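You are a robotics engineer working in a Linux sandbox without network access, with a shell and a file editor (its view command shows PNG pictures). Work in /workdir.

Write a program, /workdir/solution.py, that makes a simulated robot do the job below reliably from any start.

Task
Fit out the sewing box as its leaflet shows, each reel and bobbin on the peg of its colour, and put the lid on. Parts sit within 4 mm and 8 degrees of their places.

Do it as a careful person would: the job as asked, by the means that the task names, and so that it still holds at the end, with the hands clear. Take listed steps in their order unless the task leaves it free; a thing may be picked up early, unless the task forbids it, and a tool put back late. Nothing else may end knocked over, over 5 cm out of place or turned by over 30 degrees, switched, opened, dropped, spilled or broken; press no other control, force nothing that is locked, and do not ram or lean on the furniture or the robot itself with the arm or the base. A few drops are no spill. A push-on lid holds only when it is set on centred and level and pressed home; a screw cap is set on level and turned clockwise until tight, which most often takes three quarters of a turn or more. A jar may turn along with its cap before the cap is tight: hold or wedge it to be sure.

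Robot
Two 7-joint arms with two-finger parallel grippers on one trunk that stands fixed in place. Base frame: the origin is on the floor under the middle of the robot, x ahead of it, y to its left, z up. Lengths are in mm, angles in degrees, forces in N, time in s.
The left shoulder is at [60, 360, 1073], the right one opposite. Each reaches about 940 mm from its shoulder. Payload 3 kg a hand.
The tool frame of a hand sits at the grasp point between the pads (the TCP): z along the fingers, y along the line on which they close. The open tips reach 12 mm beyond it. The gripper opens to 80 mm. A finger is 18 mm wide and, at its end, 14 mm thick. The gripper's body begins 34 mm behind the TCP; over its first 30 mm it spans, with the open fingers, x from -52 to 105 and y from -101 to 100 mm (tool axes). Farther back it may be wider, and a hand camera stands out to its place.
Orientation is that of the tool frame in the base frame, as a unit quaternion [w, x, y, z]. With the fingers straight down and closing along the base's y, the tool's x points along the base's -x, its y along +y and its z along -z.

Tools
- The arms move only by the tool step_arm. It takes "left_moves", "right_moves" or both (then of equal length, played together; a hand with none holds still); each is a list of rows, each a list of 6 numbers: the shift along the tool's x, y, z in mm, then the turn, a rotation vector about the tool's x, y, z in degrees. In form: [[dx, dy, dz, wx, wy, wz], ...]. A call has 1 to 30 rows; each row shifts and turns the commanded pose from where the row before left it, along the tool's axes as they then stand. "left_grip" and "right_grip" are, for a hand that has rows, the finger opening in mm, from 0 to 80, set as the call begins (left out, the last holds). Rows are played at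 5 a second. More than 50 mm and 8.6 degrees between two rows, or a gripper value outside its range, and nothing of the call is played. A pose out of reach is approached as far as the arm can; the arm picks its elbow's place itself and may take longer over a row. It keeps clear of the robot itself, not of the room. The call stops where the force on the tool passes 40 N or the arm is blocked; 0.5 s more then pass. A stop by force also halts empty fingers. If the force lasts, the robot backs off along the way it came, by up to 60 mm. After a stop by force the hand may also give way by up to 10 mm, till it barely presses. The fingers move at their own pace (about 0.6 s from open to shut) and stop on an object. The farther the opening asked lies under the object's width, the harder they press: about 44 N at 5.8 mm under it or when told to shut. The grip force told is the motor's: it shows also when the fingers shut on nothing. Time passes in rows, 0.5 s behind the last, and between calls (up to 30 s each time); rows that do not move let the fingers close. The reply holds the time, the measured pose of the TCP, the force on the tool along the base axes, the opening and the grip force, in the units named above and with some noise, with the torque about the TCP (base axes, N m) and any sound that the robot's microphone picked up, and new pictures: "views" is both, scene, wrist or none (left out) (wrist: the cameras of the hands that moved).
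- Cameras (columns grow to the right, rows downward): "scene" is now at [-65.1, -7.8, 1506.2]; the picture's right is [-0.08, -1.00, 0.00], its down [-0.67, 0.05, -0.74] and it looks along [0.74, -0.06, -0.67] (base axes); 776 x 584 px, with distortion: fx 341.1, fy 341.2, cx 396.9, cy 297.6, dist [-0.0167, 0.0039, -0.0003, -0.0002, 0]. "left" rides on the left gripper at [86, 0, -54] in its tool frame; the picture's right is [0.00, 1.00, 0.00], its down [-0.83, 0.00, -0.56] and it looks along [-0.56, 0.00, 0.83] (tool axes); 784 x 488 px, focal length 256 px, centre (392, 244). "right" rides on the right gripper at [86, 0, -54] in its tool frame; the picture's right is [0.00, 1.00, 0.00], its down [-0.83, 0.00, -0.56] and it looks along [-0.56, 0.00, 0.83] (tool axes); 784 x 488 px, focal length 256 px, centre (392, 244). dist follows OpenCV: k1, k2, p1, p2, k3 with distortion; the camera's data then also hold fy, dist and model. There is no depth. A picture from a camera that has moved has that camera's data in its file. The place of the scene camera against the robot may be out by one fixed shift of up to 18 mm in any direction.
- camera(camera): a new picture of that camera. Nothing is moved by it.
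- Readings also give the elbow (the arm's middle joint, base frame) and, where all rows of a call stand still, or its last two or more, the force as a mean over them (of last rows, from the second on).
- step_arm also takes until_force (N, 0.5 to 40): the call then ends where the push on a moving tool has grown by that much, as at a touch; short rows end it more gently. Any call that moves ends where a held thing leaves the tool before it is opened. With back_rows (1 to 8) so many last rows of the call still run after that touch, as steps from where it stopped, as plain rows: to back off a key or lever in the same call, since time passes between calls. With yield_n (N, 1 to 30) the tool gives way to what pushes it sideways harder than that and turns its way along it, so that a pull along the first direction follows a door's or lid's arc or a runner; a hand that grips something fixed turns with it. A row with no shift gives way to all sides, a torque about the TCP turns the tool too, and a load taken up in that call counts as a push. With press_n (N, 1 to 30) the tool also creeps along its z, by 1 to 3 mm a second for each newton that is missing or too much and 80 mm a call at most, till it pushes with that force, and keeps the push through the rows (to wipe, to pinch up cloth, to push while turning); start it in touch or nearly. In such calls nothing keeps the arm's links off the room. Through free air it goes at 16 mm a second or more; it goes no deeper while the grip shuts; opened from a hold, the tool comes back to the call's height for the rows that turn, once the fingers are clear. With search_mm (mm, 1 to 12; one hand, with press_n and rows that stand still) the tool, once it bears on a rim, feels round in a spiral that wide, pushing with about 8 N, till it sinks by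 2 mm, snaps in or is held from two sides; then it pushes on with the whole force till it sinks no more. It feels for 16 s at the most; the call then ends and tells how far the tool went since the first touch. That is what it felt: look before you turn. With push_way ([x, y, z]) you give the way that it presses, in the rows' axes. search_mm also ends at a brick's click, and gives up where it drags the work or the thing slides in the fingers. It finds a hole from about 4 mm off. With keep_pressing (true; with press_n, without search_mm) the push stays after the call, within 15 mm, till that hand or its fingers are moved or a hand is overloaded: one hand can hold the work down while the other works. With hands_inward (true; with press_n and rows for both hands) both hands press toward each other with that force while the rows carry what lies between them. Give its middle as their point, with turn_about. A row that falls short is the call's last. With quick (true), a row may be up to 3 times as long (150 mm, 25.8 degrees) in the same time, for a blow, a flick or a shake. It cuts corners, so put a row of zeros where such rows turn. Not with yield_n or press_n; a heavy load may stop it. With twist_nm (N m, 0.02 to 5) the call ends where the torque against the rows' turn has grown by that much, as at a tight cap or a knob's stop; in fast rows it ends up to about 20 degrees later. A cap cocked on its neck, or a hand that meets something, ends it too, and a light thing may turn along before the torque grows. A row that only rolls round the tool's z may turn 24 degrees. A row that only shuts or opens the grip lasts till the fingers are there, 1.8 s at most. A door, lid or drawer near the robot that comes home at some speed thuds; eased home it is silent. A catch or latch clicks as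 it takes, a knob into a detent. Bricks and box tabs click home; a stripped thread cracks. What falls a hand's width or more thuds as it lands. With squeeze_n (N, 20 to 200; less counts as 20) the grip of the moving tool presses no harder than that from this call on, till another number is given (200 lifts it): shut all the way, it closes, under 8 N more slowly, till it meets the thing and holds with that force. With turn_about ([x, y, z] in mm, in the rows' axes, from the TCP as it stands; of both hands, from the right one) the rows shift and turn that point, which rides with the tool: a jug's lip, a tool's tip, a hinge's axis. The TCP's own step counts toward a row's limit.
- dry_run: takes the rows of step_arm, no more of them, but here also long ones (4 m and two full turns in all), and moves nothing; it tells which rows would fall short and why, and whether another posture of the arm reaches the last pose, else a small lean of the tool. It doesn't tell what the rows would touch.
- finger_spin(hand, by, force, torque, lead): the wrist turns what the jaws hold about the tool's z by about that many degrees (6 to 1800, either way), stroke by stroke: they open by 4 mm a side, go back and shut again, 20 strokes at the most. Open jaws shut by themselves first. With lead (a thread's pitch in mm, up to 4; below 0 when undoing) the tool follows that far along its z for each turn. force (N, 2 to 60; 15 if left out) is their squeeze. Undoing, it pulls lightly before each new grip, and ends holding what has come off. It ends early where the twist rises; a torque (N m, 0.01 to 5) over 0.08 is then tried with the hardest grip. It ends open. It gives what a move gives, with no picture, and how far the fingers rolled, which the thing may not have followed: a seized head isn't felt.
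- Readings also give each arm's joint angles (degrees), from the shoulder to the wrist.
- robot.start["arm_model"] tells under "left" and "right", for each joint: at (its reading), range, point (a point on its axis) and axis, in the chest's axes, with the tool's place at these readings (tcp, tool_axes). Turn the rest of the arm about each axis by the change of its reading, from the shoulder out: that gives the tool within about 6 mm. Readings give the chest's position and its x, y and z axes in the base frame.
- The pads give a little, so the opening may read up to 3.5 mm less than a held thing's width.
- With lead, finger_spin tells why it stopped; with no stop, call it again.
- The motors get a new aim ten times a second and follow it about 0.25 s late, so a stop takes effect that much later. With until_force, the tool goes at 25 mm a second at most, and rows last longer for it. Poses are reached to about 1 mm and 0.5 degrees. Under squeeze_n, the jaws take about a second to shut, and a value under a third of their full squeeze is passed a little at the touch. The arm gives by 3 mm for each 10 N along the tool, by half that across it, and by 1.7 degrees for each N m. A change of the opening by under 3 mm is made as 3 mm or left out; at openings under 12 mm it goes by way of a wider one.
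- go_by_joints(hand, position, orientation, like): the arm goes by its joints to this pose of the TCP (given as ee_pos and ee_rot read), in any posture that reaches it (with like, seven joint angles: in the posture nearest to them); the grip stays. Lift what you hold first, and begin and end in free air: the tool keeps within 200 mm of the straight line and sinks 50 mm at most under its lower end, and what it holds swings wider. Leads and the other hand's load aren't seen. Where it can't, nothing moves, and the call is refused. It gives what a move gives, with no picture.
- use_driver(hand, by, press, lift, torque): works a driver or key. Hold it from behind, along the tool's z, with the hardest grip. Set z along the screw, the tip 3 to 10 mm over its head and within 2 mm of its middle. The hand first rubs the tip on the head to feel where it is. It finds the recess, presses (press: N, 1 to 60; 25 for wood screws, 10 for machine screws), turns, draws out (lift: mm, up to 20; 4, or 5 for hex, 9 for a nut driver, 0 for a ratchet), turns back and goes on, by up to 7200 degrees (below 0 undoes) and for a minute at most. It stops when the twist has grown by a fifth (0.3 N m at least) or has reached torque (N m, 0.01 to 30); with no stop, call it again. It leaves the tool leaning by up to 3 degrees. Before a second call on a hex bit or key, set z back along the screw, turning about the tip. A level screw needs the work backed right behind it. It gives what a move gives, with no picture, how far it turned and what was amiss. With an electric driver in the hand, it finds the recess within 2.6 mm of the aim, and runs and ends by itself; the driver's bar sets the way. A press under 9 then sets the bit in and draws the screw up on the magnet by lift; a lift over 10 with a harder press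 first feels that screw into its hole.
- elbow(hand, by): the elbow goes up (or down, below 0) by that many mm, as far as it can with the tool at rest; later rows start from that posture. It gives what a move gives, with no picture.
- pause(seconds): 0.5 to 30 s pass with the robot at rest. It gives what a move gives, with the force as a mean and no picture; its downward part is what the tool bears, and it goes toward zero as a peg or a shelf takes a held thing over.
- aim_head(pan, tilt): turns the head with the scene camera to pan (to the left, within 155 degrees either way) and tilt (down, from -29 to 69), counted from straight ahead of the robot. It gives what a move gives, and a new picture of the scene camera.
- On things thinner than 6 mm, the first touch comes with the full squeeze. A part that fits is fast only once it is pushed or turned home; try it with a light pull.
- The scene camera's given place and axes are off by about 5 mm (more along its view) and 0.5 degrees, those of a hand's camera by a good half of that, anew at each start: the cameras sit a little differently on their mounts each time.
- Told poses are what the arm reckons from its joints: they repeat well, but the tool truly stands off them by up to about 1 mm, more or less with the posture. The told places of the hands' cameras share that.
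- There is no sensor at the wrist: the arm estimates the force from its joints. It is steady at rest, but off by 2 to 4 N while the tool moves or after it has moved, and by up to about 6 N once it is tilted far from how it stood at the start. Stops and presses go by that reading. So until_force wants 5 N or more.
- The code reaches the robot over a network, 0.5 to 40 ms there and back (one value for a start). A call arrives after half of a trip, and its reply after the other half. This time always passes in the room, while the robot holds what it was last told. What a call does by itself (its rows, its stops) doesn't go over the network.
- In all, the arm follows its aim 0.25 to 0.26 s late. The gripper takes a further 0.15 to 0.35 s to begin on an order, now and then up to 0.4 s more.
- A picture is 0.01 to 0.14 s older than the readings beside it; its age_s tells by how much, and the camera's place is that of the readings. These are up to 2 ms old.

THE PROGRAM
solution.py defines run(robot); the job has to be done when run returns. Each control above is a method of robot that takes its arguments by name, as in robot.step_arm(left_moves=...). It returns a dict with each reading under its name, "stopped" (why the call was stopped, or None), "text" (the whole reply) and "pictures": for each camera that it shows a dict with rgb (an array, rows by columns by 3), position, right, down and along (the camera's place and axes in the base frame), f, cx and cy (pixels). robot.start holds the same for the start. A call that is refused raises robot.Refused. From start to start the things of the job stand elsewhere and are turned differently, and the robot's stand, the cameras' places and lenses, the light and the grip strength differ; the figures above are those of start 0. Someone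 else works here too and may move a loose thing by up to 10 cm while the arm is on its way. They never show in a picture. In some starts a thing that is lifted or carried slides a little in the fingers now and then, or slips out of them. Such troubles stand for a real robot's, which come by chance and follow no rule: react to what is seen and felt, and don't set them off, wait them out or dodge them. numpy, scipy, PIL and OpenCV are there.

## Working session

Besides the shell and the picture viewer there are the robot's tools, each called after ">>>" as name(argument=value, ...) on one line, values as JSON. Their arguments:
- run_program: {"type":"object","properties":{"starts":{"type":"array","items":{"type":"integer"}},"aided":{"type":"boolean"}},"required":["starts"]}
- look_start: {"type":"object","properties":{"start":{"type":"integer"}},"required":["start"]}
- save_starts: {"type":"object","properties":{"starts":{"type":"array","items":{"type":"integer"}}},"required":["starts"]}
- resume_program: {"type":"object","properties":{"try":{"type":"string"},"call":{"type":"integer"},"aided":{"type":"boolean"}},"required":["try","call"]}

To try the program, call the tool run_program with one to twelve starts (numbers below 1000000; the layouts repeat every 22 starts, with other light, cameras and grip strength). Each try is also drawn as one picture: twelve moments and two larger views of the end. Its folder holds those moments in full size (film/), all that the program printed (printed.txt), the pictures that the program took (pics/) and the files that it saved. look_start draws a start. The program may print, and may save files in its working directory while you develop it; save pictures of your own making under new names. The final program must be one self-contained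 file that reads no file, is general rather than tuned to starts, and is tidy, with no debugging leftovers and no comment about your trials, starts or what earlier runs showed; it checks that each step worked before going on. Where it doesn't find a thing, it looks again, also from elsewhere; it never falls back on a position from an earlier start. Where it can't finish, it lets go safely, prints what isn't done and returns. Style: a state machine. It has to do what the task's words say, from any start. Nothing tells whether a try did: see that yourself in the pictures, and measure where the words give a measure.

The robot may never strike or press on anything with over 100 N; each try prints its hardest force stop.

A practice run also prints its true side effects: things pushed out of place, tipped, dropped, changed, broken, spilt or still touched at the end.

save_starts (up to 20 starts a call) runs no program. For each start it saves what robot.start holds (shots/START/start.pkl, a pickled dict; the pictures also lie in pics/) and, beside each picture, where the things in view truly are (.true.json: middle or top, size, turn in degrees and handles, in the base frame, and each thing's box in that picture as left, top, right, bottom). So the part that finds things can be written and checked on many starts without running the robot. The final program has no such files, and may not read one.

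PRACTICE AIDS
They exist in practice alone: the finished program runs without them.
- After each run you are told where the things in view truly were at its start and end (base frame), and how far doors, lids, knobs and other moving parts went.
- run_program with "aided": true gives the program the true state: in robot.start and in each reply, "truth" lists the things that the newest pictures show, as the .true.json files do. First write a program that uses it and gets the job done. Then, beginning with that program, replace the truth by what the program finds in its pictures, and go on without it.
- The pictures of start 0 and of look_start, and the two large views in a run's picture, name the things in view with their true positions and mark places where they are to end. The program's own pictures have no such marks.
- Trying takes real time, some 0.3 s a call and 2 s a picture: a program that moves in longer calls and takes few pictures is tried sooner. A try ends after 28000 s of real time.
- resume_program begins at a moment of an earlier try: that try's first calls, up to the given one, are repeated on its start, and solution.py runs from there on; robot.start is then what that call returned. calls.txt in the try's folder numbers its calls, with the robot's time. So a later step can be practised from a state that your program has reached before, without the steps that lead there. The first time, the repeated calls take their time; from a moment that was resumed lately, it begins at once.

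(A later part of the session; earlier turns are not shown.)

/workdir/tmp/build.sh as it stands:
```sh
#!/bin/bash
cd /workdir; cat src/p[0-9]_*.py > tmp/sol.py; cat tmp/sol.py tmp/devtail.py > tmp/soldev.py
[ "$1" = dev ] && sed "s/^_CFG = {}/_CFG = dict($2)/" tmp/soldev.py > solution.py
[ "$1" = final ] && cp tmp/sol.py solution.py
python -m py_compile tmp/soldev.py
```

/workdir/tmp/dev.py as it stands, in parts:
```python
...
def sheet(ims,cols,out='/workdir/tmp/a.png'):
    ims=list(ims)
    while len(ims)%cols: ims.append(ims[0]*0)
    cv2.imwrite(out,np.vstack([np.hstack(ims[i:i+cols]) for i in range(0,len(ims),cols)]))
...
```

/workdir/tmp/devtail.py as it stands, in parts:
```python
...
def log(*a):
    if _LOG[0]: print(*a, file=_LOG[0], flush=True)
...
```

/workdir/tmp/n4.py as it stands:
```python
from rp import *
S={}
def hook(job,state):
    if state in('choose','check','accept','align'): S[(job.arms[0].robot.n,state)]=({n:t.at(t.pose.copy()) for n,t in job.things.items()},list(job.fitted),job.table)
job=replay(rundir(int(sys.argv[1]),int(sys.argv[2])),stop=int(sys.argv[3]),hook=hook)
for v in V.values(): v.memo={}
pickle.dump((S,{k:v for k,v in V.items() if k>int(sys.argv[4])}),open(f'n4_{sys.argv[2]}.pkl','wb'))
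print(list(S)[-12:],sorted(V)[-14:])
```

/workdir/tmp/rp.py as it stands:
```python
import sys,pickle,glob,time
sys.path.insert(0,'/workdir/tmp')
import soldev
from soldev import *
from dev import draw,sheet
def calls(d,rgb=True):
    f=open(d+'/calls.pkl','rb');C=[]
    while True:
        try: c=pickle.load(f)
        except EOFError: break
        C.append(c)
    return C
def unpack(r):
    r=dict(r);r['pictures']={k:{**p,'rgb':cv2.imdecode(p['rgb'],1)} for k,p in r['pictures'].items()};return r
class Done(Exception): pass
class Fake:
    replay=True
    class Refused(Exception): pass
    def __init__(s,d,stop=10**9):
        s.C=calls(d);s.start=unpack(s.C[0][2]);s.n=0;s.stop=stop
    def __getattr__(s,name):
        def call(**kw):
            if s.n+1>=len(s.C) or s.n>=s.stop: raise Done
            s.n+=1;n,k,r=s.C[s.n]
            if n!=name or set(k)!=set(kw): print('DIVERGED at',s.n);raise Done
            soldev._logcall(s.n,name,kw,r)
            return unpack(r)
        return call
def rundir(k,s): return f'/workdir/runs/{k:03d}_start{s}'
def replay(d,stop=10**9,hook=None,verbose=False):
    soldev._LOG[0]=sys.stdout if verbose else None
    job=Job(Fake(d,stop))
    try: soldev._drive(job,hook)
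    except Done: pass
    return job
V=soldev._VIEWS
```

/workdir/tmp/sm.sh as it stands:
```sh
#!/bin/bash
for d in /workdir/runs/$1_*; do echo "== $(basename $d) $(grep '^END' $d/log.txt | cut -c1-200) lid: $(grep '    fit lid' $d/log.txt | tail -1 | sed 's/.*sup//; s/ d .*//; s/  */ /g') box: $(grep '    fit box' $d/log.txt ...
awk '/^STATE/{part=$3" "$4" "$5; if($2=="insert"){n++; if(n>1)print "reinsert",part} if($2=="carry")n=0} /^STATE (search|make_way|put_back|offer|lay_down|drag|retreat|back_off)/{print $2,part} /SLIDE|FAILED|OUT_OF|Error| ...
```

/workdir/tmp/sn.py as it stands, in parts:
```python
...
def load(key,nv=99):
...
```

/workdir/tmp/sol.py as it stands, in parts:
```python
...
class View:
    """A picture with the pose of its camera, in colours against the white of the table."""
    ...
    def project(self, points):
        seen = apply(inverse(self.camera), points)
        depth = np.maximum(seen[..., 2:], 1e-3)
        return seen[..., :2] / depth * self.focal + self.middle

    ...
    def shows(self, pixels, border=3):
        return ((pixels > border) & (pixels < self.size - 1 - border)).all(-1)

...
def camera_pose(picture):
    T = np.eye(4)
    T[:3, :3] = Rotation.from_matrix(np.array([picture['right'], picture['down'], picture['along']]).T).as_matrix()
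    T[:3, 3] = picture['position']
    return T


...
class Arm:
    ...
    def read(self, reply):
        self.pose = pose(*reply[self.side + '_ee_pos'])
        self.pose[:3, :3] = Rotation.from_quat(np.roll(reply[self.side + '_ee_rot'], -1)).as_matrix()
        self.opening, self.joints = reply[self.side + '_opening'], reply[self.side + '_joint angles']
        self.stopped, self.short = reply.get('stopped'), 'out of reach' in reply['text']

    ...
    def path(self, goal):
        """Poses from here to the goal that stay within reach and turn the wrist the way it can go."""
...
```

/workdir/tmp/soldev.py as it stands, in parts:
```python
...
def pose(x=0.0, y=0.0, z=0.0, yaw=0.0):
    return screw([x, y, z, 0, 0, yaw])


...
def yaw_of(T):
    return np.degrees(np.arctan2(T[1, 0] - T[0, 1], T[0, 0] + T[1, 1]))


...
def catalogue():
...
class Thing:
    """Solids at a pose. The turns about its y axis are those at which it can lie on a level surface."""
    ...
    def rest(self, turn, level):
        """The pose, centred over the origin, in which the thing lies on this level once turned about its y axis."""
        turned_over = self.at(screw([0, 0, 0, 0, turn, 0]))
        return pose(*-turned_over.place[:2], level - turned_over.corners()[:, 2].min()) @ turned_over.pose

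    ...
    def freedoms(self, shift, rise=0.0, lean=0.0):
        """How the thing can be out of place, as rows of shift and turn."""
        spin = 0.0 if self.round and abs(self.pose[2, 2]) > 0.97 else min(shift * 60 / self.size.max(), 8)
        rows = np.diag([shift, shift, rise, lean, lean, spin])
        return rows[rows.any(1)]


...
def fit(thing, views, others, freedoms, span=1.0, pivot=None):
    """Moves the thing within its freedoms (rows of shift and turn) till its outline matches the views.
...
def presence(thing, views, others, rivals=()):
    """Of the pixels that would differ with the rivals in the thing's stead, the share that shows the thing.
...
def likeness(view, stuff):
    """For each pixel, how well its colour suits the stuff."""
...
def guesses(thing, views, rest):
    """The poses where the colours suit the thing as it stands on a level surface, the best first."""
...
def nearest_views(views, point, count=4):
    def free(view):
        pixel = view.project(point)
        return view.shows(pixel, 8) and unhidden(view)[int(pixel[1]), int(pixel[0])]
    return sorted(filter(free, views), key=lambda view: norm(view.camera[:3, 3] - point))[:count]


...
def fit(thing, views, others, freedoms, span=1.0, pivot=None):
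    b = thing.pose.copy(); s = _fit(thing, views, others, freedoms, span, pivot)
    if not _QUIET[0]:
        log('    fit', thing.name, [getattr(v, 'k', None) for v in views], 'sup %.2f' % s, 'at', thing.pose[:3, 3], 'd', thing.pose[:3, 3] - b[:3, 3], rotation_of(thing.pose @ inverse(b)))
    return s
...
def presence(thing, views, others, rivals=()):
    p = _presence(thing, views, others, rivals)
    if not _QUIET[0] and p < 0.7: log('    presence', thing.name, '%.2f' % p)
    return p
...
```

>>> run_program(starts=[2,8,4], aided=true)

```text
start 2: the program ran to its end; ended at 376 s after 180 calls; force stops 0; side effects: none; picture: runs/027_start2/film.png
truly, at the start (base frame, mm): long divider middle [711.0, 285.0, 755.0], turned -94.0 degrees; short divider middle [643.0, 290.0, 755.0], turned -94.0 degrees; short divider middle [677.0, 287.0, 755.0], turned -94.0 degrees; peg rack middle [637.0, 86.0, 773.0], turned -80.0 degrees; cotton reel middle [838.0, -277.0, 758.0], turned 85.0 degrees; plastic bobbin middle [667.0, -231.0, 746.0], turned 86.0 degrees; cotton reel middle [667.0, -165.0, 758.0], turned 89.0 degrees; plastic bobbin middle [657.0, -336.0, 746.0], turned 68.0 degrees; cotton reel middle [729.0, -395.0, 758.0], turned 61.0 degrees; plastic bobbin middle [689.0, -111.0, 746.0], turned 100.0 degrees; cotton reel middle [721.0, -243.0, 758.0], turned 110.0 degrees; plastic bobbin middle [597.0, -219.0, 746.0], turned 107.0 degrees; brass thimble middle [672.0, -295.0, 751.0], turned 109.0 degrees; needle case middle [787.0, -357.0, 768.0], turned 123.0 degrees; felt pincushion middle [846.0, -340.0, 758.0], turned -95.0 degrees; round tape measure middle [791.0, -179.0, 750.0], turned -85.0 degrees
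truly, at the end (base frame, mm): long divider middle [791.0, -9.0, 759.0], turned 90.0 degrees; short divider middle [758.0, -47.0, 759.0], turned 0.0 degrees; short divider middle [758.0, 30.0, 759.0], turned 1.0 degrees; peg rack middle [822.0, -9.0, 781.0], turned -90.0 degrees; cotton reel middle [821.0, 56.0, 780.0], turned 105.0 degrees; plastic bobbin middle [667.0, -231.0, 746.0], turned 86.0 degrees; cotton reel middle [822.0, 23.0, 780.0], turned 120.0 degrees; plastic bobbin middle [657.0, -336.0, 746.0], turned 68.0 degrees; cotton reel middle [729.0, -395.0, 758.0], turned 61.0 degrees; plastic bobbin middle [689.0, -111.0, 746.0], turned 100.0 degrees; cotton reel middle [721.0, -243.0, 758.0], turned 110.0 degrees; plastic bobbin middle [597.0, -219.0, 746.0], turned 107.0 degrees; brass thimble middle [672.0, -295.0, 751.0], turned 109.0 degrees; needle case middle [787.0, -357.0, 768.0], turned 123.0 degrees; felt pincushion middle [846.0, -340.0, 758.0], turned -95.0 degrees; round tape measure middle [791.0, -179.0, 750.0], turned -85.0 degrees

start 8: the program ran to its end; ended at 492 s after 245 calls; force stops 0; side effects: none; picture: runs/027_start8/film.png
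truly, at the start (base frame, mm): long divider middle [658.0, 286.0, 755.0], turned -77.0 degrees; short divider middle [592.0, 270.0, 755.0], turned -77.0 degrees; short divider middle [625.0, 278.0, 755.0], turned -77.0 degrees; peg rack middle [640.0, 13.0, 773.0], turned -80.0 degrees; cotton reel middle [716.0, -291.0, 758.0], turned 85.0 degrees; plastic bobbin middle [587.0, -254.0, 746.0], turned 71.0 degrees; cotton reel middle [706.0, -168.0, 758.0], turned 109.0 degrees; plastic bobbin middle [645.0, -249.0, 746.0], turned 112.0 degrees; cotton reel middle [829.0, -405.0, 758.0], turned 61.0 degrees; plastic bobbin middle [590.0, -178.0, 746.0], turned 115.0 degrees; cotton reel middle [712.0, -245.0, 758.0], turned 125.0 degrees; plastic bobbin middle [640.0, -330.0, 746.0], turned 120.0 degrees; brass thimble middle [763.0, -296.0, 751.0], turned 86.0 degrees; needle case middle [847.0, -279.0, 768.0], turned 108.0 degrees; felt pincushion middle [845.0, -335.0, 758.0], turned -86.0 degrees; round tape measure middle [784.0, -224.0, 750.0], turned -86.0 degrees
truly, at the end (base frame, mm): long divider middle [713.0, 35.0, 759.0], turned -74.0 degrees; short divider middle [692.0, -11.0, 759.0], turned 16.0 degrees; short divider middle [672.0, 63.0, 759.0], turned 16.0 degrees; peg rack middle [744.0, 45.0, 781.0], turned -74.0 degrees; cotton reel middle [727.0, 107.0, 780.0], turned 103.0 degrees; plastic bobbin middle [587.0, -254.0, 746.0], turned 71.0 degrees; cotton reel middle [735.0, 77.0, 780.0], turned 135.0 degrees; plastic bobbin middle [645.0, -249.0, 746.0], turned 112.0 degrees; cotton reel middle [829.0, -405.0, 758.0], turned 61.0 degrees; plastic bobbin middle [590.0, -178.0, 746.0], turned 115.0 degrees; cotton reel middle [712.0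, -245.0, 758.0], turned 125.0 degrees; plastic bobbin middle [640.0, -330.0, 746.0], turned 120.0 degrees; brass thimble middle [763.0, -296.0, 751.0], turned 86.0 degrees; needle case middle [847.0, -279.0, 768.0], turned 108.0 degrees; felt pincushion middle [845.0, -335.0, 758.0], turned -86.0 degrees; round tape measure middle [784.0, -224.0, 750.0], turned -86.0 degrees

start 4: the program ran to its end; ended at 389 s after 188 calls; force stops 0; side effects: none; picture: runs/027_start4/film.png
truly, at the start (base frame, mm): long divider middle [696.0, 258.0, 755.0], turned -83.0 degrees; short divider middle [629.0, 249.0, 755.0], turned -83.0 degrees; short divider middle [663.0, 254.0, 755.0], turned -83.0 degrees; peg rack middle [610.0, -34.0, 773.0], turned -100.0 degrees; cotton reel middle [721.0, -304.0, 758.0], turned 58.0 degrees; plastic bobbin middle [590.0, -190.0, 746.0], turned 67.0 degrees; cotton reel middle [682.0, -78.0, 758.0], turned 110.0 degrees; plastic bobbin middle [695.0, -362.0, 746.0], turned 88.0 degrees; cotton reel middle [752.0, -387.0, 758.0], turned 108.0 degrees; plastic bobbin middle [748.0, -231.0, 746.0], turned 79.0 degrees; cotton reel middle [701.0, -248.0, 758.0], turned 67.0 degrees; plastic bobbin middle [643.0, -299.0, 746.0], turned 73.0 degrees; brass thimble middle [683.0, -177.0, 751.0], turned 118.0 degrees; needle case middle [805.0, -329.0, 768.0], turned 112.0 degrees; felt pincushion middle [921.0, -298.0, 758.0], turned -87.0 degrees; round tape measure middle [823.0, -205.0, 750.0], turned -110.0 degrees
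truly, at the end (base frame, mm): long divider middle [786.0, -10.0, 759.0], turned -90.0 degrees; short divider middle [753.0, -49.0, 759.0], turned 0.0 degrees; short divider middle [753.0, 28.0, 759.0], turned 0.0 degrees; peg rack middle [817.0, -11.0, 781.0], turned -90.0 degrees; cotton reel middle [816.0, 53.0, 780.0], turned 58.0 degrees; plastic bobbin middle [590.0, -190.0, 746.0], turned 67.0 degrees; cotton reel middle [817.0, 20.0, 780.0], turned 40.0 degrees; plastic bobbin middle [695.0, -362.0, 746.0], turned 88.0 degrees; cotton reel middle [752.0, -387.0, 758.0], turned 108.0 degrees; plastic bobbin middle [748.0, -231.0, 746.0], turned 79.0 degrees; cotton reel middle [701.0, -248.0, 758.0], turned 67.0 degrees; plastic bobbin middle [643.0, -299.0, 746.0], turned 73.0 degrees; brass thimble middle [683.0, -177.0, 751.0], turned 118.0 degrees; needle case middle [805.0, -329.0, 768.0], turned 112.0 degrees; felt pincushion middle [921.0, -298.0, 758.0], turned -87.0 degrees; round tape measure middle [823.0, -205.0, 750.0], turned -110.0 degrees
```

```bash
cd /workdir/tmp && ./sm.sh 027 30; grep -A60 "STAGED shove" ../runs/027_start8/log.txt | grep "STATE\|search\|fit rack\|STOP\|STAGED" | cut -c1-150; grep -c "search filled\|search box" ../runs/027_start8/log.txt; ./build.sh dev
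```

```text
== 027_start2 END 6 {'draw': 2} lid:  box:  0.91 at [777.25 -8.56 740.38]
rack STAGED shove [-1.53 0.22 0.07];
== 027_start4 END 6 {'draw': 2, 'rack': 2} lid:  box:  0.94 at [773.29 -11.28 740. ]
back_off rack ;search_again rack ;rack STAGED shove [-0.78 -0.29 0.23];
== 027_start8 END 6 {'draw': 2, 'red reel': 3} lid:  box:  0.03 at [766.83 -17.95 741.22]
reinsert second short divider;search_again rack ;rack STAGED shove [-73.16 -0.62 -0.49];back_off red reel ;search_again red reel ;put_back red reel ;search_box red reel ;
    STAGED shove [-73.16  -0.62  -0.49]
STATE approach red reel
STATE back_off red reel
STATE search_again red reel
    search red reel () (array([ 639.6, -290.3,  741.2]), 0, 0) 0.88 0s
STATE choose red reel
STATE approach red reel
STATE descend red reel
STATE grasp red reel
STATE carry red reel
STATE align red reel
    fit rack [167] sup 0.00 at [802.73 -13.7  748.98] d [ 0.22 -1.08 -0.04] [ 0.    0.   -0.02]
    fit rack [167] sup 0.00 at [802.81 -16.39 748.88] d [ 0.3  -3.77 -0.14] [0.   0.   0.05]
STATE put_back red reel
STATE carry red reel
STATE align red reel
2
```

```bash
cd /workdir/tmp && python - <<'E'
from rp import *
C=calls(rundir(27,8));last=None
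for k in range(125,len(C)):
    n,kw,r=C[k]
    t=[(t['centre'],t['yaw']) for t in r.get('truth',[]) if 'rack' in t['name']]
    if t and t!=last: print(k,t,r['right_ee_pos'],r['left_ee_pos']);last=t
E
grep -n "STATE" ../runs/027_start8/log.txt | sed -n '/search_box/,+3p' | head; awk '/STATE search_box/{f=1} f' ../runs/027_start8/log.txt | grep "search\|fit box" | head -5
```

```text
125 [([802.0, -10.0, 816.0], -90.0)] [802.1, -9.4, 833.8] [650.0, 429.9, 1020.1]
126 [([806.0, -12.0, 801.0], -90.0)] [806.1, -10.0, 819.6] [649.9, 430.0, 1020.1]
127 [([805.0, -11.0, 794.0], -89.0)] [805.4, -8.5, 812.0] [650.0, 430.0, 1020.1]
128 [([803.0, -13.0, 781.0], -89.0)] [804.4, -10.3, 811.8] [650.0, 429.9, 1020.1]
140 [([731.0, -14.0, 781.0], -90.0)] [630.5, -14.7, 780.0] [650.0, 429.9, 1020.1]
165 [([744.0, 44.0, 781.0], -74.0)] [801.6, 52.1, 880.4] [650.0, 429.8, 1020.1]
218 [([744.0, 45.0, 781.0], -74.0)] [725.4, 105.4, 790.2] [650.0, 430.0, 1019.8]
329:STATE search_box red reel
354:STATE choose red reel
355:STATE approach red reel
364:STATE descend red reel
STATE search_box red reel
    fit box [200, 190, 196, 186] sup 0.03 at [761.76 -14.96 741.4 ] d [ 3.24 -1.93  0.37] [ 0.    0.   -0.17]
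    fit box [200, 190, 196, 186] sup 0.03 at [766.83 -17.95 741.22] d [ 8.31 -4.93  0.2 ] [0.   0.   1.81]
    search box () (array([700.6,  31.3, 741. ]), 16, 0) 0.84 3s
```

>>> run_program(starts=[70,71,72,73], aided=true)

```text
start 70: the program ran to its end; ended at 226 s after 83 calls; force stops 0; side effects: none; picture: runs/028_start70/film.png
truly, at the start (base frame, mm): long divider middle [696.0, 257.0, 755.0], turned -83.0 degrees; short divider middle [629.0, 249.0, 755.0], turned -83.0 degrees; short divider middle [663.0, 253.0, 755.0], turned -83.0 degrees; peg rack middle [610.0, -35.0, 773.0], turned -100.0 degrees; cotton reel middle [721.0, -304.0, 758.0], turned 58.0 degrees; plastic bobbin middle [590.0, -190.0, 746.0], turned 67.0 degrees; cotton reel middle [682.0, -78.0, 758.0], turned 110.0 degrees; plastic bobbin middle [695.0, -362.0, 746.0], turned 88.0 degrees; cotton reel middle [752.0, -388.0, 758.0], turned 108.0 degrees; plastic bobbin middle [748.0, -232.0, 746.0], turned 79.0 degrees; cotton reel middle [700.0, -248.0, 758.0], turned 67.0 degrees; plastic bobbin middle [643.0, -299.0, 746.0], turned 73.0 degrees; brass thimble middle [683.0, -177.0, 751.0], turned 118.0 degrees; needle case middle [805.0, -330.0, 768.0], turned 112.0 degrees; felt pincushion middle [921.0, -298.0, 758.0], turned -87.0 degrees; round tape measure middle [823.0, -205.0, 750.0], turned -110.0 degrees
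truly, at the end (base frame, mm): long divider middle [696.0, 257.0, 755.0], turned -83.0 degrees; short divider middle [629.0, 249.0, 755.0], turned -83.0 degrees; short divider middle [663.0, 253.0, 755.0], turned -83.0 degrees; peg rack middle [610.0, -35.0, 773.0], turned -100.0 degrees; cotton reel middle [721.0, -304.0, 758.0], turned 58.0 degrees; plastic bobbin middle [590.0, -190.0, 746.0], turned 67.0 degrees; cotton reel middle [654.0, -91.0, 758.0], turned 69.0 degrees; plastic bobbin middle [695.0, -362.0, 746.0], turned 88.0 degrees; cotton reel middle [752.0, -388.0, 758.0], turned 108.0 degrees; plastic bobbin middle [748.0, -232.0, 746.0], turned 79.0 degrees; cotton reel middle [700.0, -248.0, 758.0], turned 67.0 degrees; plastic bobbin middle [643.0, -299.0, 746.0], turned 73.0 degrees; brass thimble middle [683.0, -177.0, 751.0], turned 118.0 degrees; needle case middle [805.0, -330.0, 768.0], turned 112.0 degrees; felt pincushion middle [921.0, -298.0, 758.0], turned -87.0 degrees; round tape measure middle [823.0, -205.0, 750.0], turned -110.0 degrees
Stopped, no grip takes the long divider to its place. Not done: long divider, first short divider, second short divider, rack, red reel, yellow reel, green reel, blue reel, red bobbin, yellow bobbin, green bobbin, blue bobbin, needle case, thimble, pincushion, tape measure, button tin, lid.

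start 71: the program ran to its end; ended at 1017 s after 539 calls; force stops 0; side effects: none; picture: runs/028_start71/film.png
truly, at the start (base frame, mm): long divider middle [679.0, 250.0, 755.0], turned -82.0 degrees; short divider middle [611.0, 241.0, 755.0], turned -82.0 degrees; short divider middle [645.0, 245.0, 755.0], turned -82.0 degrees; peg rack middle [620.0, 6.0, 773.0], turned -88.0 degrees; cotton reel middle [745.0, -343.0, 758.0], turned 91.0 degrees; plastic bobbin middle [614.0, -247.0, 746.0], turned 88.0 degrees; cotton reel middle [674.0, -116.0, 758.0], turned 91.0 degrees; plastic bobbin middle [617.0, -356.0, 746.0], turned 104.0 degrees; cotton reel middle [716.0, -298.0, 758.0], turned 101.0 degrees; plastic bobbin middle [629.0, -192.0, 746.0], turned 99.0 degrees; cotton reel middle [699.0, -205.0, 758.0], turned 69.0 degrees; plastic bobbin middle [663.0, -267.0, 746.0], turned 104.0 degrees; brass thimble middle [772.0, -301.0, 751.0], turned 95.0 degrees; needle case middle [826.0, -355.0, 768.0], turned 65.0 degrees; felt pincushion middle [848.0, -291.0, 758.0], turned -101.0 degrees; round tape measure middle [781.0, -208.0, 750.0], turned -81.0 degrees
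truly, at the end (base frame, mm): long divider middle [780.0, -9.0, 759.0], turned -90.0 degrees; short divider middle [747.0, -47.0, 759.0], turned 0.0 degrees; short divider middle [747.0, 29.0, 759.0], turned 0.0 degrees; peg rack middle [812.0, -9.0, 781.0], turned -90.0 degrees; cotton reel middle [813.0, 55.0, 780.0], turned 160.0 degrees; plastic bobbin middle [812.0, 55.0, 804.0], turned 70.0 degrees; cotton reel middle [813.0, 24.0, 780.0], turned -19.0 degrees; plastic bobbin middle [812.0, 23.0, 804.0], turned 79.0 degrees; cotton reel middle [812.0, -40.0, 780.0], turned 110.0 degrees; plastic bobbin middle [812.0, -41.0, 804.0], turned 98.0 degrees; cotton reel middle [812.0, -72.0, 780.0], turned 78.0 degrees; plastic bobbin middle [812.0, -73.0, 804.0], turned 125.0 degrees; brass thimble middle [812.0, 87.0, 787.0], turned 135.0 degrees; needle case middle [812.0, -105.0, 780.0], turned 85.0 degrees; felt pincushion middle [742.0, 70.0, 766.0], turned -61.0 degrees; round tape measure middle [740.0, -9.0, 758.0], turned -89.0 degrees

start 72: the program ran to its end; ended at 923 s after 488 calls; force stops 0; side effects: none; picture: runs/028_start72/film.png
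truly, at the start (base frame, mm): long divider middle [697.0, 272.0, 755.0], turned -81.0 degrees; short divider middle [630.0, 261.0, 755.0], turned -81.0 degrees; short divider middle [663.0, 267.0, 755.0], turned -81.0 degrees; peg rack middle [678.0, -27.0, 773.0], turned -80.0 degrees; cotton reel middle [698.0, -293.0, 758.0], turned 81.0 degrees; plastic bobbin middle [593.0, -261.0, 746.0], turned 115.0 degrees; cotton reel middle [576.0, -82.0, 758.0], turned 87.0 degrees; plastic bobbin middle [727.0, -402.0, 746.0], turned 85.0 degrees; cotton reel middle [702.0, -348.0, 758.0], turned 102.0 degrees; plastic bobbin middle [653.0, -202.0, 746.0], turned 120.0 degrees; cotton reel middle [608.0, -136.0, 758.0], turned 102.0 degrees; plastic bobbin middle [768.0, -371.0, 746.0], turned 68.0 degrees; brass thimble middle [712.0, -218.0, 751.0], turned 65.0 degrees; needle case middle [784.0, -327.0, 768.0], turned 54.0 degrees; felt pincushion middle [904.0, -327.0, 758.0], turned -102.0 degrees; round tape measure middle [773.0, -187.0, 750.0], turned -110.0 degrees
truly, at the end (base frame, mm): long divider middle [774.0, -11.0, 759.0], turned -90.0 degrees; short divider middle [741.0, -49.0, 759.0], turned 0.0 degrees; short divider middle [741.0, 27.0, 759.0], turned 0.0 degrees; peg rack middle [806.0, -11.0, 781.0], turned -90.0 degrees; cotton reel middle [806.0, 53.0, 780.0], turned 80.0 degrees; plastic bobbin middle [806.0, 53.0, 804.0], turned 106.0 degrees; cotton reel middle [806.0, 21.0, 780.0], turned 97.0 degrees; plastic bobbin middle [806.0, 21.0, 804.0], turned -115.0 degrees; cotton reel middle [806.0, -43.0, 780.0], turned 111.0 degrees; plastic bobbin middle [806.0, -43.0, 804.0], turned 120.0 degrees; cotton reel middle [806.0, -75.0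, 780.0], turned 103.0 degrees; plastic bobbin middle [806.0, -76.0, 804.0], turned 88.0 degrees; brass thimble middle [806.0, 85.0, 787.0], turned 64.0 degrees; needle case middle [806.0, -107.0, 780.0], turned 74.0 degrees; felt pincushion middle [734.0, 67.0, 766.0], turned -131.0 degrees; round tape measure middle [734.0, -10.0, 758.0], turned -90.0 degrees

start 73: the program ran to its end; ended at 932 s after 488 calls; force stops 0; side effects: none; picture: runs/028_start73/film.png
truly, at the start (base frame, mm): long divider middle [714.0, 262.0, 755.0], turned -93.0 degrees; short divider middle [646.0, 266.0, 755.0], turned -93.0 degrees; short divider middle [680.0, 264.0, 755.0], turned -93.0 degrees; peg rack middle [667.0, 33.0, 773.0], turned -91.0 degrees; cotton reel middle [707.0, -288.0, 758.0], turned 105.0 degrees; plastic bobbin middle [653.0, -231.0, 746.0], turned 59.0 degrees; cotton reel middle [576.0, -95.0, 758.0], turned 81.0 degrees; plastic bobbin middle [652.0, -347.0, 746.0], turned 127.0 degrees; cotton reel middle [704.0, -383.0, 758.0], turned 52.0 degrees; plastic bobbin middle [606.0, -182.0, 746.0], turned 120.0 degrees; cotton reel middle [698.0, -217.0, 758.0], turned 92.0 degrees; plastic bobbin middle [603.0, -297.0, 746.0], turned 56.0 degrees; brass thimble middle [775.0, -283.0, 751.0], turned 75.0 degrees; needle case middle [805.0, -357.0, 768.0], turned 82.0 degrees; felt pincushion middle [885.0, -285.0, 758.0], turned -126.0 degrees; round tape measure middle [779.0, -200.0, 750.0], turned -78.0 degrees
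truly, at the end (base frame, mm): long divider middle [780.0, -10.0, 759.0], turned -90.0 degrees; short divider middle [747.0, -48.0, 759.0], turned 0.0 degrees; short divider middle [747.0, 29.0, 759.0], turned 0.0 degrees; peg rack middle [812.0, -9.0, 781.0], turned -90.0 degrees; cotton reel middle [812.0, 55.0, 780.0], turned 104.0 degrees; plastic bobbin middle [811.0, 55.0, 804.0], turned 119.0 degrees; cotton reel middle [812.0, 23.0, 780.0], turned 103.0 degrees; plastic bobbin middle [812.0, 23.0, 804.0], turned -113.0 degrees; cotton reel middle [811.0, -41.0, 780.0], turned 71.0 degrees; plastic bobbin middle [811.0, -41.0, 804.0], turned 120.0 degrees; cotton reel middle [811.0, -73.0, 780.0], turned 104.0 degrees; plastic bobbin middle [812.0, -73.0, 804.0], turned 65.0 degrees; brass thimble middle [812.0, 87.0, 787.0], turned 97.0 degrees; needle case middle [811.0, -105.0, 780.0], turned 112.0 degrees; felt pincushion middle [740.0, 67.0, 766.0], turned -137.0 degrees; round tape measure middle [741.0, -10.0, 758.0], turned -88.0 degrees
```

```bash
cd /workdir/tmp; ./sm.sh 028 30; grep -v "^  #" ../runs/028_start70/log.txt | cut -c1-170 | grep -v "search .* () " | head -70; grep "search .* () " ../runs/028_start70/log.txt | head -16 | cut -c1-120
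```

```text
== 028_start70 END 0 {'draw': 2, 'long divider': 2} lid:  box:  0.92 at [764.44 -10.61 740.2 ]
make_way long divider ;make_way long divider ;long divider FAILED long divider no grip takes the long divider to its place;
== 028_start71 END 18 {'yellow bobbin': 3, 'thimble': 2} lid:  0.82 at [767.58 -8.36 771.16] box:  0.42 at [767.44 -8.2 739.67]
reinsert long divider ;yellow bobbin #258 r 27 t501 [732.9, -131.9, 831.0]  stopped in row 16 (right hand);back_off yellow bobbin ;search_again yellow bobbin ;make_way yellow bobbin ;search_again yellow bobbin ;make_way thimble ;pincushion SLIDE [-2.83 0.26 -0.72 0.09 6.31 -0.01] 0.57 > 0.46;
== 028_start72 END 18 {'draw': 2, 'long divider': 2} lid:  0.85 at [760.46 -11.19 770.88] box:  0.34 at [760.76 -19.42 740.89]
make_way long divider ;search_again rack ;
== 028_start73 END 18 {'red reel': 2, 'thimble': 2} lid:  0.91 at [767.26 -10.25 770.67] box:  0.44 at [767.01 -10.01 739.65]
back_off red reel ;search_again red reel ;yellow bobbin SLIDE [-0.02 0.08 1.13 0.02 0.27 -0.] 0.71 > 0.76;make_way thimble ;
STATE survey 
    fit hand [6, 8, 10, 12] sup 0.82 at [   2.01    1.21 4997.78] d [ 2.01  1.21 -2.22] [ 0.15 -0.06 -0.  ]
    fit hand [16, 18, 20, 22] sup 0.85 at [   3.34    2.69 4995.83] d [ 3.34  2.69 -4.17] [-0.12  0.25  0.13]
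    fit box [22, 12, 18, 8] sup 0.83 at [804.7  -10.79 740.7 ] d [-0.47 -0.38  0.7 ] [ 0.    0.   -0.01]
    fit box [22, 26, 12, 36] sup 0.87 at [804.34 -11.03 741.02] d [-0.21  0.01  0.31] [ 0.    0.   -0.03]
    fit box [22, 26, 12, 36] sup 0.88 at [804.34 -11.03 741.01] d [ 0.01 -0.   -0.01] [0. 0. 0.]
STATE choose 
STATE draw_box 
    fit box [44] sup 0.94 at [804.46  -9.95 740.56] d [ 0.12  1.08 -0.45] [0.   0.   0.05]
    fit box [49] sup 0.92 at [772.68 -10.41 740.03] d [-0.48 -0.46 -0.52] [ 0.    0.   -0.31]
STATE choose 
STATE make_way long divider
STATE approach yellow reel
    plan left cost 0.6 fall 0.0 pick [-0. -5.] 694 place [-40.  -5.] 681 hold [ 0.  0. 28.] open 34 lean 0>0>0 roll 0.00 0.00 to [652.34 -91.03 740.45]
    fit yellow reel [53] sup 0.89 at [681.41 -79.19 741.16] d [-0.02 -0.45  0.  ] [0. 0. 0.]
    fit yellow reel [53, 55] sup 0.87 at [680.94 -78.84 741.25] d [-0.47  0.35  0.09] [0. 0. 0.]
STATE descend yellow reel
STATE grasp yellow reel
    fit yellow reel [59] sup 0.72 at [680.47 -78.63 741.25] d [-0.47  0.06 -0.  ] [0. 0. 0.]
    fit yellow reel [59] sup 0.86 at [680.82 -78.66 740.91] d [ 0.35 -0.02 -0.34] [-0.1  -0.75  0.  ]
STATE carry yellow reel
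STATE align yellow reel
STATE insert yellow reel
STATE release yellow reel
STATE check yellow reel
    fit yellow reel [73] sup 0.72 at [652.8  -91.77 740.45] d [ 0.46 -0.74  0.  ] [ 0. -0.  0.]
STATE choose yellow reel
STATE draw_box yellow reel
    fit box [77] sup 0.94 at [772.55 -10.38 740.2 ] d [-0.13  0.04 -0.1 ] [0.   0.   0.02]
    fit box [82] sup 0.92 at [764.44 -10.61 740.2 ] d [ 1.09 -0.23 -0.  ] [ 0.    0.   -0.33]
STATE choose yellow reel
STATE make_way long divider
FAILED long divider no grip takes the long divider to its place
STATE finish long divider
END 0 {'draw': 2, 'long divider': 2}
    search box () (array([805.2, -10.4, 740. ]), 0, 0) 0.84 1s
    search lid () (array([732.5, 600.7, 740.7]), -1, 0) 0.52 3s
    search rack () (array([610.4, -34.1, 739.7]), -10, 0) 0.84 5s
    search holder () (array([662.6, 252.1, 738.7]), 7, 0) 0.80 2s
    search button tin () (array([ 926. , -196.4,  740.7]), 0, 0) 0.97 0s
    search tape measure () (array([ 823.1, -205.4,  740.7]), 0, 0) 0.86 0s
    search pincushion () (array([ 921.4, -298.5,  740.7]), 0, 0) 0.88 0s
    search needle case () (array([ 804.9, -329.4,  740.7]), 0, 0) 0.92 0s
    search red reel () (array([ 721.2, -304. ,  740.9]), 0, 0) 0.97 0s
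    search yellow reel () (array([681.4, -78.8, 740.9]), 0, 0) 0.86 0s
    search green reel () (array([ 751.5, -387. ,  740.9]), 0, 0) 0.76 0s
    search blue reel () (array([ 700.8, -247.9,  740.9]), 0, 0) 0.80 0s
    search thimble () (array([ 683.7, -177.5,  740.8]), 0, 0) 0.93 0s
    search red bobbin () (array([ 590.3, -190.2,  740.8]), 0, 0) 0.84 0s
    search yellow bobbin () (array([ 694.9, -361.1,  740.8]), 0, 0) 0.97 0s
    search green bobbin () (array([ 747.8, -231.9,  740.8]), 0, 0) 0.94 0s
```

```bash
cd /workdir/tmp && grep "search lid" ../runs/028_start70/log.txt; cp ../solution.py old/soldev.py; cp n4.py old; cd old; export OMP_NUM_THREADS=1 OPENBLAS_NUM_THREADS=1; python n4.py 28 70 45 0; cd ..; cat > n6.py <<'E'
from rp import *
S,V=pickle.load(open('old/n4_70.pkl','rb'))
P=pickle.load(open('det4.pkl','rb'));print(P['lid'][:3,3],yaw_of(P['lid']))
sheet([cv2.resize((np.clip(V[k].image/1.25,0,1)**.8*255).astype('u1')[...,::-1],None,fx=.66,fy=.66,interpolation=cv2.INTER_AREA) for k in (6,8,10)]+[cv2.resize(cv2.cvtColor(likeness(V[k],'walnut'),cv2.COLOR_GRAY2BGR),None,fx=.66,fy=.66) for k in (6,8,10)],3)
lid=Thing('lid',catalogue()['lid'],P['lid'].copy());vs=[V[k] for k in V if k<=22];near=nearest_views(vs,lid.place)
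print([v.k for v in near],fit(lid,near,[],lid.freedoms(3)),presence(lid,near,[]),lid.pose[:3,3])
for g in guesses(lid,vs,lid.rest(0,740.7))[:12]: print(g[:3,3],round(yaw_of(g)))
E
python n6.py
```

```text
    search lid () (array([732.5, 600.7, 740.7]), -1, 0) 0.52 3s
    search lid () (array([ 457.5, -224.3,  741. ]), 0, 0) 0.64 3s
    search lid () (array([ 457.5, -224.4,  741. ]), 0, 0) 0.64 3s
[(40, 'choose')] [12, 16, 18, 20, 22, 24, 26, 28, 30, 34, 36, 38, 40, 44]
[861.95 297.99 740.  ] -3.1775945057664123
[8, 10, 12, 6] 0.8938377059182429 0.9920713577799801 [860.65 295.51 740.  ]
[1070.   545.   740.7] 96
[ 540.  -425.   740.7] 91
[ 557.5 -560.   740.7] 91
[ 540.  -507.5  740.7] 91
[725.  600.  740.7] 178
[652.5 600.  740.7] 0
[682.5 600.  740.7] 0
[ 520.  -277.5  740.7] 0
[537.5 522.5 740.7] 99
[515.  307.5 740.7] 0
[627.5  70.  740.7] 22
[560.   72.5 740.7] 0
```

View /workdir/tmp/a.png

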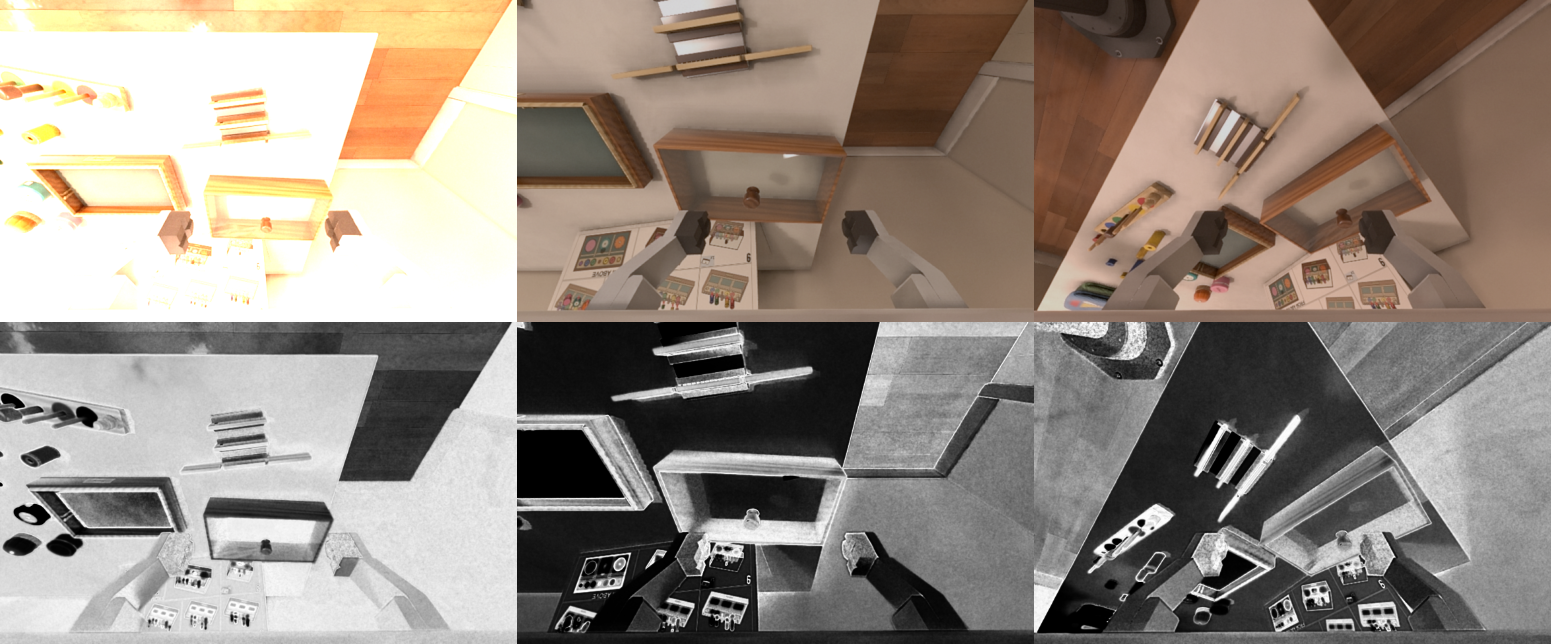

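```bash
cd /workdir/tmp && export OMP_NUM_THREADS=1 OPENBLAS_NUM_THREADS=1; cat > w1.py <<'E'
from rp import *
import os
def pics(d,n):
    f=open(d+'/calls.pkl','rb');k=0
    while k<n:
        try: c=pickle.load(f)
        except EOFError: break
        if k:
            for s,p in c[2].get('pictures',{}).items(): yield k,s,{**p,'rgb':cv2.imdecode(p['rgb'],1)}
        k+=1
if __name__=='__main__':
  seen=set();o=[]
  for d in sorted(glob.glob('/workdir/runs/0[12]*'))[::-1]:
    s=int(d.split('start')[1])
    if s in seen or not os.path.exists(d+'/calls.pkl'): continue
    seen.add(s);done=set()
    for k,side,p in pics(d,20):
        if side in done: continue
        done.add(side);v=View(p,camera_pose(p),None)
        g=np.array([(x,y,740) for x in range(560,900,10) for y in range(-400,400,10)],float);px=v.project(g);px=px[v.shows(px)].astype(int)
        m=np.median(p['rgb'][px[:,1],px[:,0]],0);w=np.median(p['rgb'].reshape(-1,3)/np.maximum(v.image.reshape(-1,3),1e-3),0)
        o.append((np.ptp(m)/m.mean(),s,side,m,w))
  for r in sorted(o,key=first)[::-1][:14]: print('%.2f'%r[0],*r[1:])
  print(len(o),np.percentile([r[0] for r in o],[10,50,90]),min(r[3].mean() for r in o),max(r[3].mean() for r in o))
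  ims=[cv2.resize(p['rgb'][...,::-1],None,fx=.6,fy=.6,interpolation=cv2.INTER_AREA) for k,s,p in pics(rundir(28,70),18) if k in (6,16)];sheet(ims,2)
E
python w1.py
```

```text
0.66 70 left [190. 134.  97.] [60. 60. 60.]
0.41 52 left [155. 126. 103.] [197. 167. 144.]
0.40 49 right [125.5 104.   84. ] [200. 178. 154.]
0.38 59 left [104.  86.  71.] [159. 145. 132.]
0.38 37 left [139. 118.  95.] [207. 191. 167.]
0.37 50 left [125. 105.  86.] [187. 166. 145.]
0.36 58 left [141. 124.  98.] [221. 211. 186.]
0.35 50 right [126. 108.  88.] [189. 172. 150.]
0.35 3 right [157. 133. 110.] [239. 211. 185.]
0.35 45 right [118. 102.  83.] [160. 144. 123.]
0.33 31 left [133. 119.  95.] [181. 164. 143.]
0.33 28 left [168. 144. 121.] [247. 224. 199.]
0.32 45 left [151. 132. 109.] [215. 194. 172.]
0.32 40 right [124. 114.  89.] [186. 182. 150.]
102 [0.15 0.24 0.33] 87.0 151.33333333333334
```

View /workdir/tmp/a.png

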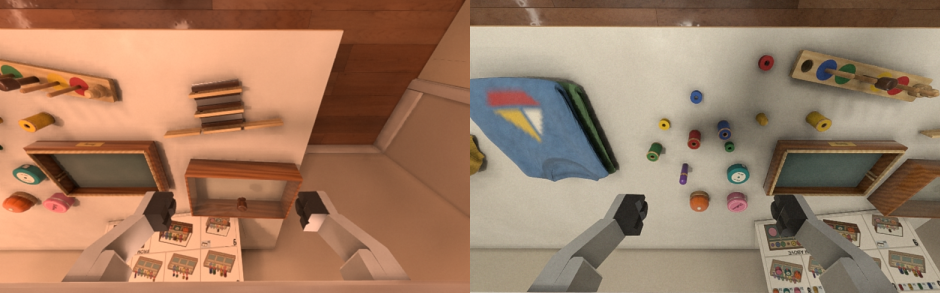

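```bash
cd /workdir/tmp && export OMP_NUM_THREADS=1 OPENBLAS_NUM_THREADS=1; cat > w2.py <<'E'
from w1 import *
def ground(p):
    v=View.__new__(View);v.camera=camera_pose(p);v.focal,v.middle=p['f'],np.array([p['cx'],p['cy']])-.5
    rays=v.rays(np.mgrid[:488:6,:784:6][::-1].reshape(2,-1).T)
    return p['rgb'].astype('f4')[::6,::6].reshape(-1,3)[rays[:,2]<-.3]
def est(g,white,tols):
    for t in tols:
        l=g/white;pl=g[np.ptp(l,axis=1)<t*l.mean(1)]
        if len(pl)>30: white=np.median(pl[pl.sum(1)>=np.median(pl.sum(1))],axis=0)
    return white
seen=set();n=0;bad=[]
for d in sorted(glob.glob('/workdir/runs/0[12]*'))[::-1][int(sys.argv[1])::2]:
    s=int(d.split('start')[1])
    if s in seen or not os.path.exists(d+'/calls.pkl'): continue
    seen.add(s);W={};E=[];dr=[]
    for k,side,p in pics(d,2000):
        g=ground(p);a=est(g,np.ones(3),(.4,.15,.08));b=est(g,np.median(g[g.sum(1)>=np.percentile(g.sum(1),75)],axis=0),(.2,.08))
        W.setdefault(side,b);c=est(g,W[side],(.2,.15,.08))
        f=lambda a,b: np.ptp(np.log(a/b))
        E.append((k,f(a,b),f(a,c),f(b,c),abs(np.log(a.sum()/b.sum()))));dr.append(f(c,W[side]));n+=1
    E=np.array(E);print(s,len(E),'a-b',(E[:,1]>.04).sum(),'a-c',(E[:,2]>.04).sum(),'b-c',(E[:,3]>.04).sum(),'max %.2f %.2f drift %.2f bright %.2f'%(E[:,1].max(),E[:,3].max(),max(dr),E[:,4].max()),E[E[:,3]>.04,0].astype(int)[:6],flush=True)
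E
(timeout 500 python w2.py 0 > d_a.txt & timeout 500 python w2.py 1 > d_b.txt; wait); cat d_a.txt d_b.txt | awk '$4+$6+$8>0' | head -40; cat d_a.txt d_b.txt | wc -l
```

```text
68 126 a-b 1 a-c 0 b-c 1 max 0.42 0.42 drift 0.09 bright 0.60 [372]
19 204 a-b 2 a-c 2 b-c 2 max 0.72 0.41 drift 0.08 bright 0.92 [533 537]
1 83 a-b 1 a-c 0 b-c 1 max 0.13 0.13 drift 0.05 bright 0.50 [121]
64 154 a-b 2 a-c 0 b-c 2 max 0.40 0.41 drift 0.07 bright 0.55 [100 207]
62 237 a-b 1 a-c 0 b-c 1 max 0.46 0.46 drift 0.08 bright 0.99 [147]
52 120 a-b 1 a-c 0 b-c 1 max 0.42 0.42 drift 0.06 bright 0.53 [348]
49 109 a-b 0 a-c 0 b-c 1 max 0.04 0.04 drift 0.16 bright 0.15 [152]
44 120 a-b 1 a-c 1 b-c 1 max 0.59 0.40 drift 0.07 bright 1.01 [353]
40 100 a-b 1 a-c 0 b-c 1 max 0.05 0.05 drift 0.04 bright 0.15 [90]
31 144 a-b 1 a-c 0 b-c 1 max 0.40 0.40 drift 0.08 bright 0.57 [334]
28 197 a-b 2 a-c 0 b-c 2 max 0.41 0.41 drift 0.14 bright 0.16 [111 113]
72 128 a-b 2 a-c 1 b-c 2 max 0.61 0.42 drift 0.07 bright 1.10 [101 386]
70 26 a-b 14 a-c 14 b-c 0 max 0.79 0.01 drift 0.02 bright 5.25 []
4 53 a-b 1 a-c 0 b-c 1 max 0.19 0.18 drift 0.05 bright 0.50 [119]
6 104 a-b 1 a-c 0 b-c 1 max 0.43 0.43 drift 0.05 bright 0.62 [348]
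12 112 a-b 1 a-c 0 b-c 1 max 0.25 0.25 drift 0.14 bright 0.28 [119]
64 124 a-b 1 a-c 0 b-c 1 max 0.42 0.42 drift 0.05 bright 0.47 [359]
50 134 a-b 1 a-c 0 b-c 1 max 0.43 0.43 drift 0.06 bright 0.54 [390]
63 320 a-b 1 a-c 0 b-c 1 max 0.42 0.42 drift 0.06 bright 0.46 [719]
61 208 a-b 13 a-c 7 b-c 13 max 0.81 0.81 drift 0.33 bright 1.22 [185 189 201 212 216 228]
59 155 a-b 1 a-c 1 b-c 1 max 0.97 0.72 drift 0.15 bright 0.62 [340]
57 112 a-b 1 a-c 0 b-c 0 max 0.06 0.03 drift 0.11 bright 0.32 []
55 109 a-b 4 a-c 2 b-c 2 max 0.35 0.35 drift 0.02 bright 0.57 [ 57 350]
25 60 a-b 1 a-c 0 b-c 1 max 0.38 0.38 drift 0.04 bright 0.21 [185]
24 122 a-b 1 a-c 0 b-c 1 max 0.39 0.39 drift 0.08 bright 0.60 [376]
59
```

```bash
cd /workdir/tmp && export OMP_NUM_THREADS=1 OPENBLAS_NUM_THREADS=1; cat > w3.py <<'E'
from w1 import *
exec(open('w2.py').read().split('seen=set()')[0].split('\n',1)[1])
ims=[]
for d,ks in ((rundir(28,72),(386,)),(rundir(21,59),(340,)),(rundir(21,61),(185,201,212,228)),(rundir(18,55),(57,350)),(rundir(24,19),(533,))):
    W={}
    for k,side,p in pics(d,max(ks)+1):
        if side in W and k not in ks: continue
        g=ground(p);a=est(g,np.ones(3),(.4,.15,.08));b=est(g,np.median(g[g.sum(1)>=np.percentile(g.sum(1),75)],axis=0),(.2,.08))
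        W.setdefault(side,b);c=est(g,W[side],(.2,.15,.08));e=est(g,W[side],(.12,.08))
        if k in ks: print(d[-8:],k,'first',W[side],'old',a,'prior',c,'tight',e);ims.append(cv2.resize(p['rgb'][...,::-1],None,fx=.45,fy=.45,interpolation=cv2.INTER_AREA))
sheet(ims,3)
E
python w3.py
```

```text
_start72 386 first [179. 170. 157.] old [26. 31. 27.] prior [158. 150. 136.] tight [158. 150. 136.]
_start59 340 first [159. 155. 146.] old [12. 17. 14.] prior [12.  13.5 11. ] tight [8. 8. 7.]
_start61 185 first [200. 195. 183.] old [17. 23. 18.] prior [213.  210.  198.5] tight [213.  210.  198.5]
_start61 201 first [200. 195. 183.] old [16. 22. 18.] prior [17. 22. 18.] tight [209. 205. 194.]
_start61 212 first [200. 195. 183.] old [15. 21. 16.] prior [204.  199.5 188.5] tight [204.  199.5 188.5]
_start61 228 first [200. 195. 183.] old [15. 20. 16.] prior [15. 20. 16.] tight [200. 195. 183.]
_start55 57 first [205. 204. 199.] old [180. 179. 175.] prior [180. 179. 175.] tight [180. 179. 175.]
_start55 350 first [210. 212. 209.] old [157. 158. 155.] prior [157. 158. 155.] tight [157. 158. 155.]
_start19 533 first [158. 154. 145.] old [42. 53. 50.] prior [166.  160.  149.5] tight [166.  160.  149.5]
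```

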